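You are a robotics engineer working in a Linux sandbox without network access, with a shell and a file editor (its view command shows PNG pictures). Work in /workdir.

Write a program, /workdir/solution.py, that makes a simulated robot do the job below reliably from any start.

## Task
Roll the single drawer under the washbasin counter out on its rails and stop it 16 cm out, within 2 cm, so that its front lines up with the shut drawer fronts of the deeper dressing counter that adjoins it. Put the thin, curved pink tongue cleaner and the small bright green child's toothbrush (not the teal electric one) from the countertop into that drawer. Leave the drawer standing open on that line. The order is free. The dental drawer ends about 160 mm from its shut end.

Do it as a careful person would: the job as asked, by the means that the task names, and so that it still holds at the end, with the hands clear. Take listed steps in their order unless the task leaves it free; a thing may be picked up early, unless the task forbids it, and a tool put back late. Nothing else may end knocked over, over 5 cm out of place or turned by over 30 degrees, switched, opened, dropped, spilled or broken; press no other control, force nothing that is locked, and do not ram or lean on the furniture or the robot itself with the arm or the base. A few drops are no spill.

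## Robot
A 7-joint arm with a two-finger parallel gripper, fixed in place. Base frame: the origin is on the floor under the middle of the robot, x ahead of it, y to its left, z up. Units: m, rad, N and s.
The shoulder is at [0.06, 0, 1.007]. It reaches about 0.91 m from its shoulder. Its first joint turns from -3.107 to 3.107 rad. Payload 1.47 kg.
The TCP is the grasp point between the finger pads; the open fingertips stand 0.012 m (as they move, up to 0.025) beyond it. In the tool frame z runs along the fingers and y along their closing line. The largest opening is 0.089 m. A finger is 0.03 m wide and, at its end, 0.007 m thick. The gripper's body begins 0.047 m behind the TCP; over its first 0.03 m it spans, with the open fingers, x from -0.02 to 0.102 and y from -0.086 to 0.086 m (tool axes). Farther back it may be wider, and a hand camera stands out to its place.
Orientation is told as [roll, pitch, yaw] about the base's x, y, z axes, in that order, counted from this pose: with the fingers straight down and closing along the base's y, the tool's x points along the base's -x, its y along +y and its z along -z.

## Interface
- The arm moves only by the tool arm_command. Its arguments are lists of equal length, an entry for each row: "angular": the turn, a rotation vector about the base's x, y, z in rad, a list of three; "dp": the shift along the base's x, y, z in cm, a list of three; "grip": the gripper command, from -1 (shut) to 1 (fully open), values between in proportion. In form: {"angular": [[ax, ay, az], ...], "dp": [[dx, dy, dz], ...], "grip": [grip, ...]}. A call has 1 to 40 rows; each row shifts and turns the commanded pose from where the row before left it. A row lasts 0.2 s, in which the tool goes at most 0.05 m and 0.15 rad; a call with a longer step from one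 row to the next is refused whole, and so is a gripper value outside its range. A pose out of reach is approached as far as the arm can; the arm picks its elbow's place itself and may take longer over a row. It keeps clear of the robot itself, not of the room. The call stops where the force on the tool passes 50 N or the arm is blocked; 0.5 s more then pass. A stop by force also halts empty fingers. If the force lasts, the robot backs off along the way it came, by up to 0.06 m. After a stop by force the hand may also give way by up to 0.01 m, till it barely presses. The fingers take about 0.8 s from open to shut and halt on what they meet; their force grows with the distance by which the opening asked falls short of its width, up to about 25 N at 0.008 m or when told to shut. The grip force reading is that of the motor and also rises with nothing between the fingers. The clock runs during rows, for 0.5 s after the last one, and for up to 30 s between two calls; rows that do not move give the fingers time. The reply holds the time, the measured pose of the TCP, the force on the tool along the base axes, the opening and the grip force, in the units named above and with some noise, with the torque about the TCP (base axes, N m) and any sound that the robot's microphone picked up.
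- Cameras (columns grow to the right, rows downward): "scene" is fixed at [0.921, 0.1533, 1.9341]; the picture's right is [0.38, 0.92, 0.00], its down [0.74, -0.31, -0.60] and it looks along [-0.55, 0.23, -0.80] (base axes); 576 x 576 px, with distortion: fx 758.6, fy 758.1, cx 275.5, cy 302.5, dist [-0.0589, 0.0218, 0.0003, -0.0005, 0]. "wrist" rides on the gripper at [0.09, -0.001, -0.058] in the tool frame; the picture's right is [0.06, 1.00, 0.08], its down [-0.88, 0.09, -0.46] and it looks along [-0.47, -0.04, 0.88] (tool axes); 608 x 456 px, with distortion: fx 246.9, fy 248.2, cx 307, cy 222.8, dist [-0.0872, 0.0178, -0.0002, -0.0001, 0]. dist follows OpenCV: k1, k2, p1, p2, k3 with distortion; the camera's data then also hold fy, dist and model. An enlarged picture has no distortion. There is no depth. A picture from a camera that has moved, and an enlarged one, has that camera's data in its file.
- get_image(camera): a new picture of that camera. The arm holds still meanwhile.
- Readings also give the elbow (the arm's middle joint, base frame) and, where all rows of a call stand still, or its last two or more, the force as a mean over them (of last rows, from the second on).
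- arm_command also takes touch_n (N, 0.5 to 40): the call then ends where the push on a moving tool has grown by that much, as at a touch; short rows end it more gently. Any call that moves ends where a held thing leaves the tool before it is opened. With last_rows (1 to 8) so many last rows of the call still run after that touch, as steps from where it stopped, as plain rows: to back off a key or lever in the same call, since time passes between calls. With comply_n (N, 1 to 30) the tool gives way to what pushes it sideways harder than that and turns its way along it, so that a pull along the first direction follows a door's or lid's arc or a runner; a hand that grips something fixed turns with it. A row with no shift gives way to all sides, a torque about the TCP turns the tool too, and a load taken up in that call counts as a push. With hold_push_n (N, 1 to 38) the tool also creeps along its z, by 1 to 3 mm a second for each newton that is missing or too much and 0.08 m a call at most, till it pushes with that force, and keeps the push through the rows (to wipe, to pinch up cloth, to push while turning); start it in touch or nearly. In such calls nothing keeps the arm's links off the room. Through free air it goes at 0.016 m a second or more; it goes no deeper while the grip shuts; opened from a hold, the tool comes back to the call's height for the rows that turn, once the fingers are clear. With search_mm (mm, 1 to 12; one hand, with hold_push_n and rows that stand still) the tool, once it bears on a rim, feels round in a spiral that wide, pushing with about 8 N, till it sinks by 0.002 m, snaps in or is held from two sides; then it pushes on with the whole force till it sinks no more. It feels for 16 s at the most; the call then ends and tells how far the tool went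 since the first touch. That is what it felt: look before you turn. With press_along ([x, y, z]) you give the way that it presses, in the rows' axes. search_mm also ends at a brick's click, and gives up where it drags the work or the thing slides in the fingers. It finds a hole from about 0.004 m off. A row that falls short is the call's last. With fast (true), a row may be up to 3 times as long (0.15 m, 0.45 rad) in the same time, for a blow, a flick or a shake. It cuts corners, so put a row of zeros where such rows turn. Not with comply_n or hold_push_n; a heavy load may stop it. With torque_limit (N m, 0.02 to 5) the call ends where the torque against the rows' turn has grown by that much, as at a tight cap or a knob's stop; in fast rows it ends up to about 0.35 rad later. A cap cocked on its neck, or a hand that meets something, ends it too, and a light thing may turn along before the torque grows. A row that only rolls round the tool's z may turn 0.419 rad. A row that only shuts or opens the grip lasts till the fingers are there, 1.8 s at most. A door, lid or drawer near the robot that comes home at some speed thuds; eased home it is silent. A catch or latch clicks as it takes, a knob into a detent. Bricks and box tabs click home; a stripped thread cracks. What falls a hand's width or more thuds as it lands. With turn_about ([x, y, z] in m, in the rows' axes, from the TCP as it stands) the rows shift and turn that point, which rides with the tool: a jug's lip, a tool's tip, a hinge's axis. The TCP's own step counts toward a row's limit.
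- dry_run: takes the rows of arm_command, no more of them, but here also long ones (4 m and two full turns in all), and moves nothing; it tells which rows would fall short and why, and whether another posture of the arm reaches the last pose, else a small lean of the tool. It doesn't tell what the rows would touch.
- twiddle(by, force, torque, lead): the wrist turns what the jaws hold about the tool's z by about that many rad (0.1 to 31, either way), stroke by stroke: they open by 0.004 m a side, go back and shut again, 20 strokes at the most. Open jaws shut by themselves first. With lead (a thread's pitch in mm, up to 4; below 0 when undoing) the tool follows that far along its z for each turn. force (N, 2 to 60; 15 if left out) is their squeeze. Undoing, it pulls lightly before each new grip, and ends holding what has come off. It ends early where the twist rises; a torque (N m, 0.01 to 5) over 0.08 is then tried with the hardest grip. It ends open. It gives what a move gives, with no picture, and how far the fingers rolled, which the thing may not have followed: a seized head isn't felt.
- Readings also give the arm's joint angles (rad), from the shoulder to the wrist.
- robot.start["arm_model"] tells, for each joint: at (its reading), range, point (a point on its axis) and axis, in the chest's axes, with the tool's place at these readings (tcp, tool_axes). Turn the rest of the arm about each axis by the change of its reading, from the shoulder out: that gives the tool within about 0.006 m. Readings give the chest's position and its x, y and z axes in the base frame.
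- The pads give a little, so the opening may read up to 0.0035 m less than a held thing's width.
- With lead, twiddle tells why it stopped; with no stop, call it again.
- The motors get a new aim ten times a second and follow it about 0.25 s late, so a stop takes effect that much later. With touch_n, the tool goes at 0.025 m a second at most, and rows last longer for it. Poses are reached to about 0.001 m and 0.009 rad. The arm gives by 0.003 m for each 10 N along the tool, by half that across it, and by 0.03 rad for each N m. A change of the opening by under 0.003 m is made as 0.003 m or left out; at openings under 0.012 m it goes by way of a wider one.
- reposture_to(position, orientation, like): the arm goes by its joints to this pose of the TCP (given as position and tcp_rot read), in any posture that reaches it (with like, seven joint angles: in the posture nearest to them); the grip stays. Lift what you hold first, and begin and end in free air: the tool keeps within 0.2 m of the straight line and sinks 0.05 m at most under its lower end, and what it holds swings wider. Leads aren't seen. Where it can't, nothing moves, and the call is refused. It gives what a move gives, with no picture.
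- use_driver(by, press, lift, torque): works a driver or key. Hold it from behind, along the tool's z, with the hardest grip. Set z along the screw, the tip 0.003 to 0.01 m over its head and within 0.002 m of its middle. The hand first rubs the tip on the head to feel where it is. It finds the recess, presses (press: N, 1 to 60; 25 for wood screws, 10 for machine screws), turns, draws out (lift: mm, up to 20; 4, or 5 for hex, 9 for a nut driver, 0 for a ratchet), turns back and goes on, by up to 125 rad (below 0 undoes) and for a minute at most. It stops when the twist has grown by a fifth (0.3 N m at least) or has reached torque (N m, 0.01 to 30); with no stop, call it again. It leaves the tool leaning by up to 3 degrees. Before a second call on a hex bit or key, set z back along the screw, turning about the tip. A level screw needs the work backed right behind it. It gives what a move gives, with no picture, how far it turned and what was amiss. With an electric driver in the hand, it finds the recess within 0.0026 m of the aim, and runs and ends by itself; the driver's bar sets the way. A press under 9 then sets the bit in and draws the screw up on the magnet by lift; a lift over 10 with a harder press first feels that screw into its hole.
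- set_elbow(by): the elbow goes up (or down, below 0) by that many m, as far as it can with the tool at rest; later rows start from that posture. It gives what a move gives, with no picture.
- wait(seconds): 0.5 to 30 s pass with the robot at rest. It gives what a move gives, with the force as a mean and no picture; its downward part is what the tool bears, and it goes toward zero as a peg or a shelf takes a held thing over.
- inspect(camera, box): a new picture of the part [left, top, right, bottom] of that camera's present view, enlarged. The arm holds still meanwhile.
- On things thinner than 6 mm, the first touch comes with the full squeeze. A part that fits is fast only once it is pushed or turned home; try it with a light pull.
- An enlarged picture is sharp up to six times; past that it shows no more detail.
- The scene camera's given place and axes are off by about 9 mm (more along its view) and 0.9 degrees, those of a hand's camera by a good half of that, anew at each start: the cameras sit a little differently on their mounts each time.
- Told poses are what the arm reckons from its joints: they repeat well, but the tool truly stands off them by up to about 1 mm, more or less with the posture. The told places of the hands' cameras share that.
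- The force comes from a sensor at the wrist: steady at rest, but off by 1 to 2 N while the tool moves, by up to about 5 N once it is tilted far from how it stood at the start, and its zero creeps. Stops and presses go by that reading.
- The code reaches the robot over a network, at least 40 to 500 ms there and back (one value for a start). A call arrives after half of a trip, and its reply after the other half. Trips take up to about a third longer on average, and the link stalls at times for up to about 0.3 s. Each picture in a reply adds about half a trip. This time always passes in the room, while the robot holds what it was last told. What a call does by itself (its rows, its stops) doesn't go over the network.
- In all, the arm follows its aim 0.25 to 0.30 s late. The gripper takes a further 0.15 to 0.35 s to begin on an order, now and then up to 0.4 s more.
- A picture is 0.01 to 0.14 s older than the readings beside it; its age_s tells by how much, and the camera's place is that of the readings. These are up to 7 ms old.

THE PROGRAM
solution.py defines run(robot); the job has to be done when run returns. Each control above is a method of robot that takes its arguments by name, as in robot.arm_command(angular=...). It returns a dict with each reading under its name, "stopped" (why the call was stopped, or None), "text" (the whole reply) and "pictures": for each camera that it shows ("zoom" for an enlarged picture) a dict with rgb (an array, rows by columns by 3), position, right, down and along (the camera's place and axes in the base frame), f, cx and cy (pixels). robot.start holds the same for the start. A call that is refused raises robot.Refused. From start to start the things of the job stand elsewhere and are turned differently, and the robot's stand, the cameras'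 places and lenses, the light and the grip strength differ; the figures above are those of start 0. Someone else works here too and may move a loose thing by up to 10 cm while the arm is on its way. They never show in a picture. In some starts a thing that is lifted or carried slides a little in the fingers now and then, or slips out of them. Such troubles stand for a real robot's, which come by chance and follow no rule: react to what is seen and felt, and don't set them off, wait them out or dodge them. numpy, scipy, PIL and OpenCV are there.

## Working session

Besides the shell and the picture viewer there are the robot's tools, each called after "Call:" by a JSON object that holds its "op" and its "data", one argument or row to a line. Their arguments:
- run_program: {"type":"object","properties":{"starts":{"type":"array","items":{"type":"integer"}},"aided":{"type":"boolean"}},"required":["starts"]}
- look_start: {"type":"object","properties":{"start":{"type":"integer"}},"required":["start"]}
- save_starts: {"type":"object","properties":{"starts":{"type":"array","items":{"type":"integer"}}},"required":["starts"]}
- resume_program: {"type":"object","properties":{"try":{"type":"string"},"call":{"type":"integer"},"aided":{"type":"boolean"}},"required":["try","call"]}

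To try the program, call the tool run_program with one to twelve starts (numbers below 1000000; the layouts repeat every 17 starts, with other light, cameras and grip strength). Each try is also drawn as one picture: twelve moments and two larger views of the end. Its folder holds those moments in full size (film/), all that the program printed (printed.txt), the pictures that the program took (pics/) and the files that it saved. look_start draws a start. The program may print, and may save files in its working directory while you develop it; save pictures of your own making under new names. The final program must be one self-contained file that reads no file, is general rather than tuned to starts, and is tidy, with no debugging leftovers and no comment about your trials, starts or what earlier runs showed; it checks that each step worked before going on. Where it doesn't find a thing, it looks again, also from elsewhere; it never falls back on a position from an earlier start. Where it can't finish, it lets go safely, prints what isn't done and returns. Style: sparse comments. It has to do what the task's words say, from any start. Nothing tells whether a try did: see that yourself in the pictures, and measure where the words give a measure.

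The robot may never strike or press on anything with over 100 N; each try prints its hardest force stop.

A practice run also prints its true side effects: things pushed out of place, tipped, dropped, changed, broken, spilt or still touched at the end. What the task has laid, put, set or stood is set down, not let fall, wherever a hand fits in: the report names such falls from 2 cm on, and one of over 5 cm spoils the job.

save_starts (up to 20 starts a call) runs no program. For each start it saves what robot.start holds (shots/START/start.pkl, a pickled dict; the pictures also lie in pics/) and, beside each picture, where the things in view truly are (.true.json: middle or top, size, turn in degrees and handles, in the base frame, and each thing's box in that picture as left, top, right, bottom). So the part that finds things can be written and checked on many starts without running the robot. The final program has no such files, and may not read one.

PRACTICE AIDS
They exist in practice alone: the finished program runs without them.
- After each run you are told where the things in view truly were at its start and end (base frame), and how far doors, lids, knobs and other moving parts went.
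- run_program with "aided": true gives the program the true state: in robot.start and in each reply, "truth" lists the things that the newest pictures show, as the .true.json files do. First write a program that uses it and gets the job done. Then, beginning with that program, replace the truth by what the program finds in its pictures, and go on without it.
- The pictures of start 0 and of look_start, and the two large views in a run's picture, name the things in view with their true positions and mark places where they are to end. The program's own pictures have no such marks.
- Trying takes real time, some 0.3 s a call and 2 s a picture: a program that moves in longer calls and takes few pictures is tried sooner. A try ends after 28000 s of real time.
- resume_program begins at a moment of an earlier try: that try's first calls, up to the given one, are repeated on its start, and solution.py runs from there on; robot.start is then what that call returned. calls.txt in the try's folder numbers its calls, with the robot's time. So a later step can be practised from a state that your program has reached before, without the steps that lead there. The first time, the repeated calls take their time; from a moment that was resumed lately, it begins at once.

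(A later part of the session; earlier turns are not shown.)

```bash
cd /workdir && cat src/f_arm.py src/g_moves.py
```

```text
class Setback(Exception):
    """A step did not work out."""


Plan = namedtuple("Plan", "cost path poses")


class Arm:
    """The robot, commanded in the room frame. A pose is (point, axes)."""

    def __init__(self, robot):
        self.robot, self.reading = robot, robot.start
        self.calibration, self.linkage = Calibration(), Linkage(robot.start)
        self.opening = FULL_OPENING
        point, axes = self.pose
        camera = View(robot.start["pictures"]["wrist"], self.calibration)
        self.told_camera = (camera.eye - point) @ axes, axes.T @ camera.axes

    @property
    def pose(self):
        axes = Rotation.from_euler("xyz", self.reading["tcp_rot"]).as_matrix() @ TOOL_DOWN
        return self.calibration.to_room(self.reading["position"]), self.calibration.axes.T @ axes

    @property
    def angles(self):
        return np.array(self.reading["joint angles"])

    @property
    def shoulder(self):
        return self.calibration.to_room(SHOULDER)

    @property
    def width(self):
        return self.reading["grip_width"]

    @property
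    def camera(self):
        """The hand camera's place and axes in the tool frame."""
        return self.calibration.mounted(*self.told_camera)

    def shape(self, opening=None):
        eye, axes = self.camera
        return hand_shape(self.width if opening is None else opening, eye - 0.022 * axes[:, 2])

    def rows(self, start, poses):
        pairs, to_base = list(zip([start] + poses, poses)), self.calibration.axes
        return dict(dp=[(100 * to_base @ (b[0] - a[0])).tolist() for a, b in pairs],
                    angular=[(to_base @ rotvec(b[1] @ a[1].T)).tolist() for a, b in pairs],
                    grip=[float(2 * self.opening / FULL_OPENING - 1)] * len(pairs))

    def reaches(self, path):
        try:
            reply = self.robot.dry_run(**self.rows(self.pose, path))
        except self.robot.Refused as refusal:
            trace("dry_run refused", refusal)
            return False
        trace("dry", len(path), reply["text"][:260])
        return "every row is in reach" in reply["text"]

    def send(self, path, step=0.04, spin=0.13, start=None, **options):
        """Run along the path; returns why the arm stopped early, or None. Under load, start is the pose last asked."""
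        start = start or self.pose
        rows = self.rows(start, subdivided([start] + path, step, spin))
        for i in range(0, len(rows["dp"]), 40):
            self.reading = self.robot.arm_command(**{k: v[i:i + 40] for k, v in rows.items()}, **options)
            if self.reading["stopped"]:
                break
        trace("move t=%.0f" % self.reading["time"], self.pose[0].round(3), "off %.1f" % (1e3 * self.miss(path[-1])), "q", self.angles.round(2), "F", (np.asarray(self.reading["ft_force"]) @ self.calibration.axes).round(), self.width, self.reading["stopped"] or "", self.reading.get("sound", ""))
        return self.reading["stopped"]

    def miss(self, goal):
        point, axes = self.pose
        return np.linalg.norm(point - goal[0]) + 0.1 * np.linalg.norm(rotvec(axes @ goal[1].T))

    def follow(self, path, **options):
        stopped = self.send(path, **options)
        if not stopped and 0.003 < self.miss(path[-1]) < 0.03:
            stopped = self.send(path[-1:], **options)
        if stopped or self.miss(path[-1]) > 0.008:
            raise Setback(f"the arm did not get through ({stopped or 'out of reach'})")

    def grip(self, opening, **options):
        self.opening = min(opening, FULL_OPENING)
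        self.send([self.pose] * 2, **options)

    def holds(self):
        return self.opening == 0 and self.width > 0.0015

    def touch(self, path):
        """Creep along the path till the hand meets something; tells whether it did."""
        return bool(self.send(path, step=0.0015, touch_n=2.5))

    def outward(self, point):
        return bearing(point - self.shoulder)

    def links(self, angles):
        spheres = self.linkage.links(angles)
        return np.column_stack([self.calibration.to_room(spheres[:, :3]), spheres[:, 3]])

    def foresee(self, angles, poses):
        """The joint angles at each of the poses; the list ends where the arm falls short."""
        origin, to_base, postures = self.calibration.origin, self.calibration.axes, []
        for point, axes in poses:
            before, (angles, miss) = angles, self.linkage.step(angles, origin + to_base @ point, to_base @ axes)
            if miss > 0.002 or np.abs(angles - before).max() > 1.3:
                break
            postures.append(angles)
        return postures

    def link_gaps(self, postures, space):
        return np.array([space.clearance(self.links(angles), 0.08) for angles in postures])

    def effort(self, angles, path, space, step, spin):
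        """How cramped the arm gets along a path: 0 when at ease, infinite when it cannot be done."""
        poses = subdivided(path, step, spin)
        postures = self.foresee(angles, poses)
        if len(postures) < len(poses):
            return np.inf
        gaps = self.link_gaps([angles] + postures, space)
        if np.any(gaps < np.minimum(0.012, gaps[0] - 0.005 + 0.002 * np.arange(len(gaps)))):
            return np.inf
        strains = self.linkage.strain([angles] + postures) + (np.maximum(0.05 - gaps, 0) / 0.03) ** 2
        return 0.5 * (strains.max() - strains[0]) + 0.5 * strains[-3:].mean()

    def spins(self, start, goal, angles):
        """The turns about the vertical between two poses that may leave the last joint within its range."""
        swing = wrap(self.outward(goal[0] - 0.2 * goal[1][:, 2]) - self.outward(start[0] - 0.2 * start[1][:, 2]))
        end = wrap(angles[6] + swing - lean_and_twist(goal[1])[1] + lean_and_twist(start[1])[1])
        return [angles[6] + swing - angle for angle in (end, end - np.copysign(2 * np.pi, end)) if abs(angle) < 4.2]

    def plans(self, start, angles, options, space, shape, margin):
        """Clear ways to the options, which are pairs of a cost and a list of poses; the cheapest first."""
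        ranked = []
        for cost, poses in sorted(options, key=lambda option: option[0]):
            if sum(total < cost for total, *_ in ranked) >= 20:
                break
            for spin in self.spins(start, poses[0], angles):
                direct = [start] + winding_path(start, poses[0], spin)
                way = subdivided(direct, 0.08, 0.3)
                postures = self.foresee(angles, way)
                if len(postures) == len(way):
                    effort = self.effort(postures[-1], poses[:1] + poses, space, 0.04, 0.2)
                    gap = space.clearance(self.links(postures[-1]), 0.05)
                    effort += 0.5 * (self.linkage.strain(postures)[len(way) // 2:].max() + ((0.05 - gap) / 0.03) ** 2)
                    if np.isfinite(effort) and gap > 0.012:
                        ranked.append((cost + effort, cost, poses, spin))
        for total, cost, poses, spin in sorted(ranked, key=lambda entry: entry[0])[:30]:
            best = None
            for path in islice(clear_paths(start, poses[0], spin, space, shape, margin), 24):
                plan = Plan(cost + self.effort(angles, [start] + path + poses[1:], space, 0.04, 0.15), path, poses)
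                best = plan if best is None or plan.cost < best.cost - 0.2 else best
                if best.cost < total + 0.4:
                    break
            if best and np.isfinite(best.cost):
                yield best

    def best_plan(self, options, space, shape, margin):
        plans = self.plans(self.pose, self.angles, options, space, shape, margin)
        while few := list(islice(plans, 3)):
            for plan in sorted(few, key=lambda plan: plan.cost):
                if self.reaches(plan.path + plan.poses[1:]):
                    return plan
        return Plan(np.inf, None, None)

    def travel(self, path, space, step=0.04, spin=0.13):
        """Follow a planned path; where the links come close to something, check their real place bit by bit."""
        poses = subdivided([self.pose] + path, 0.9 * step, 0.9 * spin)
        while poses:
            present, *gaps = self.link_gaps([self.angles] + self.foresee(self.angles, poses), space)
            count = max(5, np.argmax(np.r_[gaps, 0] < 0.07))
            if min(gaps[:count], default=present) < min(0.004, present - 0.005):
                raise Setback("the arm has no room on this way")
            self.follow(poses[:count], step=step, spin=spin)
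            poses = poses[count:]

    def raise_elbow(self, space):
        way = takewhile(lambda stage: space.clearance(self.links(stage[0])) > 0.03, self.linkage.elbow_rise(self.angles))
        heights = [height for _, height in way]
        if self.pose[0][2] > 0.03 and heights and heights[-1] - heights[0] > 0.03:
            self.reading = self.robot.set_elbow(by=float(min(heights[-1] - heights[0], 0.3)))
            trace("elbow", heights[-1] - heights[0], np.round(self.reading["joint angles"], 2))

    def approach(self, options, space, shape, margin=0.03, **pace):
        """Go to the first pose of the best option, by way of a fresh posture where that helps; returns its poses."""
        if not options:
            raise Setback("there is no room for the hand")
        self.raise_elbow(space)
        plan = self.best_plan(options, space, shape, margin)
        if plan.cost > min(cost for cost, _ in options) + 1.5 and self.reposture(options, space, shape, plan.cost - 1):
            plan = self.best_plan(options, space, shape, margin)
        if plan.path is None:
            plan = self.best_plan(options, space, shape, 0.008)
        if plan.path is None:
            raise Setback("the arm finds no clear way")
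        trace("approach", plan.cost - min(cost for cost, _ in options), len(options), len(plan.path))
        self.travel(plan.path, space, **pace)
        return plan.poses

    def reposture(self, options, space, shape, cost):
        """Take up a high posture, if there is one from which an option costs less than this."""
        (point, axes), postures = self.linkage.home_postures(bearing(self.calibration.origin - SHOULDER))
        home = self.calibration.to_room(point), self.calibration.axes.T @ axes
        for angles in postures:
            if any(plan.cost < cost for plan in islice(self.plans(home, angles, options, space, shape, 0.015), 3)):
                trace("reposture", angles)
                if self.climb(home, space, shape):
                    with suppress(self.robot.Refused):
                        self.reading = self.robot.reposture_to(
                            position=point.tolist(), like=angles.tolist(),
                            orientation=Rotation.from_matrix(axes @ TOOL_DOWN).as_euler("xyz").tolist())
                        trace("repostured", self.angles, self.reading["stopped"])
                return True
        return False

    def climb(self, home, space, shape):
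        """Work the hand up to the home pose's place, in stages if need be; tells whether it got there."""
        for _ in range(3):
            (point, axes), (lean, twist) = self.pose, lean_and_twist(self.pose[1])
            places = [home[0]] + [point + up * Z + out * heading(self.outward(point))
                                  for up, out in product((0.05, 0.12, 0.2), (-0.08, 0, 0.08))]
            facings = home[1], leaning(0 * lean, twist), leaning(lean / 2, twist), axes
            stages = [(40 * np.linalg.norm(place - home[0]) + rank, [(place, facing)])
                      for place, (rank, facing) in product(places, enumerate(facings))
                      if space.gap(shape, [(place, facing)]) > 0.02]
            plan = self.best_plan(stages, space, shape, 0.015)
            if plan.path is None:
                return False
            self.travel(plan.path, space)
            if np.linalg.norm(self.pose[0] - home[0]) < 0.03:
                return True
        return False

    def look(self):
        return self.view(keep(self.robot.get_image(camera="wrist"))["pictures"]["wrist"])

    def view(self, picture):
        """A view through the hand camera, with the fingers masked out."""
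        view = View(picture, self.calibration)
        half, tip = self.width / 2, finger_reach(self.width)

        def cover(low, high):
            for mirror in (1, -1):
                corners = view.project(carried(shell(low, high) * [1, mirror, 1, 1], self.pose)[:, :3])
                cv2.fillConvexPoly(view.clear, cv2.convexHull(np.clip(corners, -1e4, 1e4).astype(np.int32)), 0.0)

        cover((-0.02, half - 0.004, tip - 0.05), (0.02, half + 0.018, tip + 0.004))
        cover((-0.02, half, -0.06), (0.02, half + 0.05, tip - 0.04))
        view.clear[cv2.erode(view.rgb.max(-1), np.ones((5, 5))) > 75] = 1.0
        cover((-0.03, 0, -0.06), (0.026, 0.055, -0.044))
        record(self, view, picture)
        return view


def viewpoints(arm, space, eye, target, side=None):
    """Poses that put the hand camera near eye, looking at target; side turns the hand from pointing outward."""
    eye, (place, facing) = np.array(eye, float), arm.camera
    outward, shape, options = arm.outward(eye), arm.shape(FULL_OPENING), []
    side = np.clip(-arm.angles[6], -1.5, 1.5) if side is None else side
    for (pull, rise), roll in product(((0, 0), (0.04, 0), (-0.04, 0.03), (0, 0.07), (0.08, 0.03), (0.14, 0), (0.03, 0.15)),
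                                      (0, 0.5, -0.5, 1.1, -1.1, 2.0, -2.0)):
        at = eye - pull * heading(outward) + rise * Z
        look = tool_axes(target - at, heading(outward + side + roll))
        axes = np.column_stack([look[:, 1], -look[:, 0], look[:, 2]]) @ facing.T
        pose = at - axes @ place, axes
        if space.gap(shape, [pose]) > 0.025:
            options.append((8 * abs(pull) + 8 * rise + 0.4 * abs(roll), [pose]))
    return options


def handle_pose(out, tilt, slant, side):
    axes = turn(X * tilt) @ turn(Y * slant) @ tool_axes(-Z, side * X)
    return HANDLE - out * Y - (0.009 + 0.006 * abs(slant)) * axes[:, 2], axes


def handle_pulls(shape, space_at, start, end):
    """Ways to pull the drawer by its handle to end, or at least till its front can be taken.

    Each is standoff, hold, off the catch, rolled, withdrawn.
    """
    options, tilt = [], np.radians(50)
    for out, last, slant, side in product((end, 0.125), np.radians([50, 43, 36]),
                                          np.radians([0, 15, -15, 30, -30, 42, -42]), (1, -1)):
        hold, rolled = handle_pose(start, tilt, slant, side), handle_pose(out, last, slant, side)
        standoff, withdrawn = shifted(hold, -0.06 * hold[1][:, 2]), shifted(rolled, -0.03 * rolled[1][:, 2])
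        gap = min(space_at(start).gap(shape, [standoff, hold]), space_at(out).gap(shape, [rolled, withdrawn]))
        if gap > 0.002:
            loose = shifted(hold, min(start - 0.05, 0) * Y)
            cost = 8 * (end - out) + abs(slant) + 0.5 * (tilt - last) - 60 * gap
            options.append((cost, [standoff, hold, loose, rolled, withdrawn, shifted(withdrawn, 0.15 * Z)]))
    return options


def front_shifts(shape, space_at, start, end):
    """Ways to roll the open drawer by the top of its front panel: standoff, hold, rolled, withdrawn."""
    options = []
    for x, tilt, slant, side in product((0, -0.08, 0.08, -0.15), np.radians([0, 8]), np.radians([0, 20, -20]), (1, -1)):
        axes = turn(X * tilt) @ turn(Y * slant) @ tool_axes(-Z, side * X)
        hold = np.array([x, (PANEL_FRONT + PANEL_BACK) / 2 - start, PANEL_TOP - 0.008]) - 0.013 * axes[:, 2], axes
        rolled = shifted(hold, (start - end) * Y)
        poses = [shifted(hold, 0.06 * Z), hold, rolled, shifted(rolled, 0.06 * Z)]
        gap = min(space_at(start).gap(shape, poses[:2]), space_at(end).gap(shape, poses[2:]))
        if gap > 0.004:
            options.append((2 * abs(x) + 3 * tilt + abs(slant) - 60 * gap, poses))
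    return options


def side_grasps(shape, space, thing):
    """Ways to take a standing thing, with the camera towards its foot: standoff, hold, lifted."""
    options = []
    for way, tilt in product(map(heading, np.radians(np.arange(0, 360, 12))), np.radians([38, 46, 55])):
        axes = tool_axes(way * np.sin(tilt) - Z * np.cos(tilt), -way)
        hold = thing.grip - 0.011 * axes[:, 2], axes
        standoff, lifted = shifted(hold, 0.03 * Z - 0.055 * way), shifted(hold, LIFT * Z)
        gap = space.gap(shape, [standoff, between(standoff, hold, 0.5), hold, lifted])
        if gap > 0.005:
            options.append((-80 * min(gap, 0.025) - tilt, [standoff, hold, lifted]))
    return options


def top_grasps(shape, space, thing):
    """Ways to take a lying thing, the fingertips on the countertop: standoff, hold, lifted."""
    along, options = unit(thing.axis * [1, 1, 0]), []
    for side, pitch, roll in product((1, -1), np.radians([0, 12, -12, 25, -25]), np.radians([0, 8, -8, 16, -16])):
        axes = turn(along * roll) @ turn(np.cross(Z, along) * pitch) @ tool_axes(-Z, side * along)
        height = -carried(shape, (0 * Z, axes))[:, 2].min()
        for shift in (0, 0.012, -0.012):
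            hold = thing.grip + shift * along + axes[:, 2] * (height - thing.grip[2]) / axes[2, 2], axes
            standoff = shifted(hold, 0.06 * Z)
            gap = space.gap(shape, [standoff, between(standoff, hold, 0.5), hold])
            if gap > 0.004:
                cost = abs(pitch) + 2 * abs(roll) + 40 * abs(shift) - 100 * min(gap, 0.015)
                options.append((cost, [standoff, hold, shifted(hold, LIFT * Z)]))
            if gap > 0.015:
                break
    return options


def berths(shape, load, axis, dip, space, slots):
    """Ways down into the drawer that lay a load (spheres and axis, tool frame) along its front, centred on a slot."""
    across = unit(Y - axis * axis[1])
    own = np.column_stack([axis, across, np.cross(axis, across)])
    own[:, 1:] *= np.sign(own[2, 2])
    whole, sideways, options = np.vstack([shape, load]), np.arange(-0.1, -0.03, 0.003), []
    for way, lean in product((1, -1), np.radians([0, 7, 14])):
        along = way * X * np.cos(dip) + Z * np.sin(dip)
        down = unit(along * along[2] - Z)
        axes = turn(X * lean) @ np.column_stack([along, np.cross(down, along), down]) @ own.T
        spheres = carried(whole, (0 * Z, axes))
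        ends, lowest = spheres[len(shape):, 0], (spheres[:, 2] - spheres[:, 3]).min()
        for rank, slot in enumerate(slots):
            bottom = np.array([slot - (ends.min() + ends.max()) / 2, 0, TRAY_FLOOR + 0.004 - lowest]), axes
            path, gap, y = [], 1.0, -0.06
            for height in np.arange(0, 0.2, 0.0245):
                trials = sideways[np.abs(sideways - y) < (0.01 if path else 0.03)]
                gaps = np.minimum([space.gap(whole, [shifted(bottom, (0, t, height))]) for t in trials], 0.016)
                best = np.argmax(gaps - 0.05 * np.abs(trials - y))
                y, gap = trials[best], min(gap, gaps[best])
                path.insert(0, shifted(bottom, (0, y, height)))
            if gap > 0.004:
                options.append((0.25 * rank + lean - 100 * gap, path))
    return options
```

```bash
cd /workdir && cat src/h_job.py dev/debug_part.py dev/build.sh dev/m.sh
```

```text
Kind = namedtuple("Kind", "name colour find dip")
KINDS = [Kind("child's toothbrush", "green", find_toothbrush, np.radians(5)),
         Kind("tongue cleaner", "pink", find_cleaner, 0.0)]

# Camera places as (eye, target, turn of the hand).
TOUR = [((0.12, 0.12, 0.42), (0, 0.2, 0), -1.2), ((-0.06, 0.2, 0.43), (-0.06, 0.22, 0), 0.0),
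        ((-0.25, 0.12, 0.42), (-0.08, 0.2, 0), 1.4)]
SECOND_TOUR = [((0.2, 0.0, 0.36), (0.05, 0.2, 0), -0.8), ((0.05, 0.26, 0.38), (0, 0.25, 0), 0.0),
               ((-0.1, 0.0, 0.36), (-0.05, 0.18, 0), 0.5), ((-0.32, 0.22, 0.37), (-0.15, 0.22, 0), 1.0)]
FRONT_VIEW = (-0.03, -0.15, 0.32), (0, 0.08, 0)
DRAWER_VIEW = (0, -0.07, 0.26), (0, -0.02, -0.1)


class Job:
    def __init__(self, robot):
        self.arm = Arm(robot)
        self.out, self.out_measured = 0.0, False
        self.views, self.white, self.posts = [], None, None
        self.things, self.stowed = {}, {}

    def space(self, out=None, without=None, countertop=True):
        """The room as last seen; before the counter has been looked over, all of it counts as taken."""
        boxes = [((left, -0.13, TRAY_FLOOR), (right, 0.0, TRAY_FLOOR + 0.03)) for left, right in self.stowed.values()]
        if self.posts is None:
            boxes.append(((-0.3, 0.02, 0), (0.3, 0.6, 0.225)))
        posts = [(x, y, radius, z + radius) for kind, thing in self.things.items() if kind is not without
                 for x, y, z, radius in thing.shape[::3]]
        return Space(self.arm.calibration, self.out if out is None else out, boxes, posts + (self.posts or []), countertop)

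    def view_from(self, *place):
        arm = self.arm
        if arm.opening < FULL_OPENING and self.space().gap(arm.shape(FULL_OPENING), [arm.pose]) > 0.015:
            arm.grip(FULL_OPENING)
        arm.approach(viewpoints(arm, self.space(), *place), self.space(), arm.shape())
        if arm.opening < FULL_OPENING:
            arm.grip(FULL_OPENING)
        return arm.look()

    def tour(self, places):
        views = []
        for place in places[::-1] if self.arm.angles[6] < 0 else places:
            try:
                views.append(self.view_from(*place))
            except Setback as setback:
                self.recover(setback)
        if len(views) < 2:
            raise Setback("the counter cannot be looked over")
        return views

    def locate_room(self):
        arm, in_base = self.arm, Calibration()
        pictures = arm.robot.start["pictures"]
        views = [View(pictures["scene"], in_base), arm.view(pictures["wrist"])]
        arm.follow([shifted(arm.pose, max(COUNTER_HEIGHT + 0.31 - arm.pose[0][2], 0) * Z)])
        arm.calibration = Calibration(guess_room(views))
        for places in (TOUR, SECOND_TOUR):
            self.views += self.tour(places) + [self.view_from(*FRONT_VIEW)]
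            for view in self.views:
                view.place(in_base)
            arm.calibration, explained = calibrate(self.views, Calibration(guess_room(self.views)))
            compare(self, "room", explained)
            if explained > 0.65:
                self.white = counter_colour(self.views)
                return self.take_stock(self.views)
        raise Setback("the washbasin counter was not recognised")

    def take_stock(self, views):
        self.posts = find_obstacles(views, self.white)
        self.things = {kind: thing for kind in KINDS if (thing := kind.find(views, self.white))}
        compare(self, "things")

    def measure_drawer(self):
        for place in (DRAWER_VIEW, FRONT_VIEW):
            view = self.view_from(*place)
            if len(self.views) < 7:
                self.views.append(view)
                self.arm.calibration, _ = calibrate(self.views, self.arm.calibration, (4, 2, 2))
            out = drawer_opening(view)
            compare(self, "drawer", out)
            if out is not None:
                self.out, self.out_measured = out if out > 0.011 else 0.0, True
                return

    def seen_in_drawer(self, kind):
        ends = drawer_streak(self.arm.look(), self.white, kind.colour, self.out)
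        if ends is not None:
            self.stowed[kind] = ends
        return ends is not None

    def roll_drawer(self, goal):
        for attempt in range(5):
            if abs(self.out - goal) < 0.0045:
                return
            self.out_measured = False
            try:
                if self.out < 0.112:
                    self.pull_handle(goal, 0.004 + 0.002 * attempt)
                else:
                    self.shift_front(goal)
            except Setback as setback:
                self.recover(setback)
            self.measure_drawer()

    def pull_handle(self, goal, bearing_down):
        """Pull the drawer out; bearing down keeps the handle from sliding off the pads while the catch holds."""
        arm = self.arm
        arm.grip(0.022)
        pulls = handle_pulls(arm.shape(), self.space, self.out, goal + 0.002)
        _, hold, loose, rolled, withdrawn, _ = arm.approach(pulls, self.space(), arm.shape(), 0.02)
        arm.follow([hold], step=0.004, touch_n=6)
        arm.grip(0)
        if not 0.003 < arm.width < 0.014:
            raise Setback("the fingers missed the drawer's handle")
        low = shifted(hold, -bearing_down * Z)
        catch = [between(low, loose, 0.1), shifted(low, 0.7 * (loose[0] - hold[0])), loose]
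        stopped = arm.send(catch, step=0.005, start=hold)
        if not stopped and arm.holds():
            stopped = arm.send([rolled], step=0.01, start=loose)
        if arm.holds():
            self.out += hold[0][1] - arm.pose[0][1]
        if stopped or not arm.holds():
            raise Setback(f"the pull on the drawer ended early ({stopped or 'the handle slipped'})")
        arm.grip(0.022)
        arm.follow([withdrawn], step=0.01)

    def shift_front(self, goal):
        arm = self.arm
        arm.grip(0.036)
        shifts = front_shifts(arm.shape(), self.space, self.out, goal)
        _, hold, rolled, withdrawn = arm.approach(shifts, self.space(), arm.shape(), 0.02)
        arm.follow([hold], step=0.005, touch_n=6)
        arm.grip(0)
        if not 0.011 < arm.width < 0.028:
            raise Setback("the fingers missed the drawer's front")
        stopped = arm.send([rolled], step=0.005, start=hold)
        self.out += hold[0][1] - arm.pose[0][1]
        if stopped:
            raise Setback(f"the drawer did not roll ({stopped})")
        arm.grip(0.036)
        arm.follow([withdrawn], step=0.015)

    def pick(self, kind, trusted):
        """Take the thing and lift it a little; returns it in the tool frame, and the pose in which it was taken."""
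        arm, thing = self.arm, self.things[kind]
        standing = thing.axis[2] > 0.5
        arm.grip(0.04 if standing else 0.026)
        around = self.space(without=kind, countertop=standing)
        grasps = (side_grasps if standing else top_grasps)(arm.shape(), around, thing)
        standoff, hold, _ = arm.approach(grasps, self.space(), arm.shape(), 0.025)
        shift = self.aim(kind, hold, trusted)
        standoff, hold = shifted(standoff, shift), shifted(hold, shift)
        if standing:
            arm.follow([standoff, hold], step=0.005, touch_n=6)
        else:
            arm.follow([standoff, shifted(hold, 0.012 * Z)], step=0.005, touch_n=6)
            if not arm.touch([shifted(hold, -0.012 * Z)]):
                raise Setback("the fingertips did not feel the countertop")
            arm.send([shifted(arm.pose, 0.0012 * Z)])
        snap(arm)
        arm.grip(0)
        point, axes = taken = arm.pose
        del self.things[kind]
        if not arm.holds() or arm.width > 0.022:
            raise Setback(f"the fingers missed the {kind.name}")
        arm.follow([shifted(taken, LIFT * Z)], step=0.008)
        into_tool = (shift - point) @ axes, axes.T
        return Thing((thing.grip + shift - point) @ axes, thing.axis @ axes, carried(thing.shape, into_tool),
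                     thing.coloured), taken

    def aim(self, kind, hold, trusted):
        """Check from close by that the thing has stayed in place; returns the shift that centres it between the fingers.

        A trusted place has just been seen twice over, so there a poor match means that the thing is partly hidden.
        """
        view, thing = self.arm.look(), self.things[kind]
        across = unit(hold[1][:, 1] * [1, 1, 0])
        asides, aheads = np.linspace(-0.012, 0.012, 25), np.linspace(-0.04, 0.04, 11)
        shapes = [thing.shape[:thing.coloured] + np.r_[aside * across + ahead * np.cross(Z, across), 0]
                  for aside, ahead in product(asides, aheads)]
        fits = likenesses(view, colour_mask(view, self.white, kind.colour), shapes).reshape(len(asides), -1)
        near = fits[:, np.abs(aheads) < 0.01].max(1)
        trace("aim", fits.max(), near.max(), asides[near.argmax()], aheads[fits.max(0).argmax()])
        if near.max() < (0.25 if trusted else max(0.42, 0.82 * fits.max())) or abs(asides[near.argmax()]) > 0.0085:
            raise Setback(f"the {kind.name} is no longer where it was seen")
        return asides[near.argmax()] * across

    def lay(self, kind, load):
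        arm, space = self.arm, self.space()
        snap(arm)
        release = max(arm.width + 0.01, 0.015)
        taken = sum(np.mean(ends) for ends in self.stowed.values())
        slots = -np.sign(taken) * np.array([0.09, 0.07, 0.05]) if self.stowed else (0.075, -0.075, 0.04, -0.04)
        ways = berths(arm.shape(release), load.shape, load.axis, kind.dip, space, slots)
        way = arm.approach(ways, space, np.vstack([arm.shape(), load.shape]), 0.015, step=0.02, spin=0.08)
        if not arm.holds():
            raise Setback(f"the {kind.name} slipped out of the fingers")
        snap(arm)
        arm.follow(way[1:-2], step=0.005, touch_n=5)
        if not arm.touch(way[-2:] + [shifted(way[-1], -0.015 * Z)]):
            raise Setback(f"the {kind.name} did not reach the drawer's bottom")
        snap(arm)
        arm.grip(release)
        self.seen_in_drawer(kind)
        arm.follow([pose for pose in way[::-1] if pose[0][2] > arm.pose[0][2]], step=0.015)

    def put_back(self, load, taken):
        arm = self.arm
        try:
            arm.approach([(0, [shifted(taken, LIFT * Z), taken])], self.space(), np.vstack([arm.shape(), load.shape]), 0.015)
            arm.touch([shifted(taken, -0.01 * Z)])
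        except Setback:
            arm.touch([shifted(arm.pose, -0.25 * Z)])

    def transfer(self, kind, trusted):
        load, taken = self.pick(kind, trusted)
        for _ in range(3):
            try:
                return self.lay(kind, load)
            except Setback as setback:
                if not self.arm.holds():
                    raise
                print(f"Trying again: {setback}.")
                self.withdraw()
        self.put_back(load, taken)
        raise Setback(f"the {kind.name} had to be put back")

    def stow(self, kind):
        for attempt in range(7):
            earlier = self.things.get(kind)
            self.take_stock(self.tour(TOUR))
            if kind not in self.things:
                self.take_stock(self.tour(SECOND_TOUR))
            if kind not in self.things:
                self.measure_drawer()
                self.seen_in_drawer(kind)
                return
            unmoved = earlier and np.linalg.norm(earlier.grip - self.things[kind].grip) < 0.006
            try:
                self.transfer(kind, trusted=attempt > 0 and unmoved)
                self.measure_drawer()
            except Setback as setback:
                self.recover(setback)
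            if kind in self.stowed:
                return

    def withdraw(self):
        """Leave a tight place by the short straight move that gains the most room."""
        arm, space = self.arm, self.space()
        pose, shape = arm.pose, arm.shape()
        back = -pose[1][:, 2]
        if space.gap(shape, [pose]) > 0.02:
            return
        ways = [[shifted(pose, length * unit(way)) for length in (0.005, 0.015, 0.03, 0.045)]
                for way in (back, Z, Z + back, Z - 0.15 * Y, back * [1, 1, 0.3], back - Y)]
        for way in sorted(ways, key=lambda way: -sum(min(space.gap(shape, [pose]), 0.015) for pose in way)):
            if arm.reaches(way[-1:]):
                arm.send(way[-1:], step=0.005, touch_n=12)
                return

    def recover(self, setback):
        print(f"Setback: {setback}.")
        trace("SETBACK", setback)
        snap(self.arm)
        if self.arm.opening == 0:
            self.arm.grip(max(self.arm.width + 0.012, 0.016))
        self.withdraw()

    def work(self):
        self.locate_room()
        self.measure_drawer()
        for kind in KINDS:
            self.roll_drawer(LOADING_OUT)
            if self.out > FINAL_OUT:
                self.stow(kind)
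        self.roll_drawer(FINAL_OUT)

    def undone(self):
        lacks = [f"the {kind.name} is not seen in the drawer" for kind in KINDS if kind not in self.stowed]
        if not self.out_measured or abs(self.out - FINAL_OUT) > 0.015:
            lacks.append("the drawer is not seen to stand 16 cm out")
        return lacks


def run(robot):
    job = Job(robot)
    try:
        job.work()
    except (Setback, robot.Refused) as setback:
        job.recover(setback)
    lacks = job.undone()
    print(f"Not done: {'; '.join(lacks)}." if lacks else f"Done: both things lie in the drawer, {job.out * 100:.1f} cm out.")


import pickle as _pickle
np.set_printoptions(precision=4, suppress=True, linewidth=250, legacy="1.25")
_count = [0]
_truth = {}
def trace(*a):
    print(*[round(float(x), 4) if isinstance(x, (float, np.floating)) else x for x in a], file=open("trace.txt", "a"))
def keep(reply):
    _truth.update({t['name']: t for t in reply.get('truth', [])})
    return reply
def snap(arm):
    arm.look()
def record(arm, view, picture):
    _count[0] += 1
    trace("picture", _count[0])
    _pickle.dump(dict(picture=picture, clear=view.clear > .5, cal=arm.calibration.values.copy(), truth=dict(_truth), reading={k: v for k, v in arm.reading.items() if k != "pictures"}), open("v%02d.pkl" % _count[0], "wb"))
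def compare(job, what, value=None):
    c = job.arm.calibration
    if what == "things":
        trace("things", [(k.name[:5], t.grip.round(3), t.axis.round(2)) for k, t in job.things.items()], np.round([p for p in job.posts if p[3] > .04], 3).tolist(), len(job.posts))
        if _truth: trace("  true", [(k[:5], c.to_room(_truth[k]['centre']).round(3)) for k in ('child toothbrush', 'tongue cleaner', 'rinsing cup', 'electric toothbrush') if k in _truth])
    else:
        d = _truth.get('dental drawer')
        trace(what, value, "cal", (c.values * 1e3).round(1), *(("true", d['now'], "handle err mm", ((c.to_room(d['handles'][0]) - HANDLE + d['now'] * Y) * 1e3).round(1)) if d else ()))
cd /workdir && cat src/*.py dev/debug_part.py > solution.py && python -m py_compile solution.py && wc -l solution.py
export OMP_NUM_THREADS=1; cd /workdir; S=$1
(python dev/mock.py $(for i in 0 2 4 6 8 10 12 14 16; do echo $i$S; done) > /tmp/m1 2>&1 & python dev/mock.py $(for i in 1 3 5 7 9 11 13 15; do echo $i$S; done) > /tmp/m2 2>&1; wait); cat /tmp/m1 /tmp/m2 | sort -n
```

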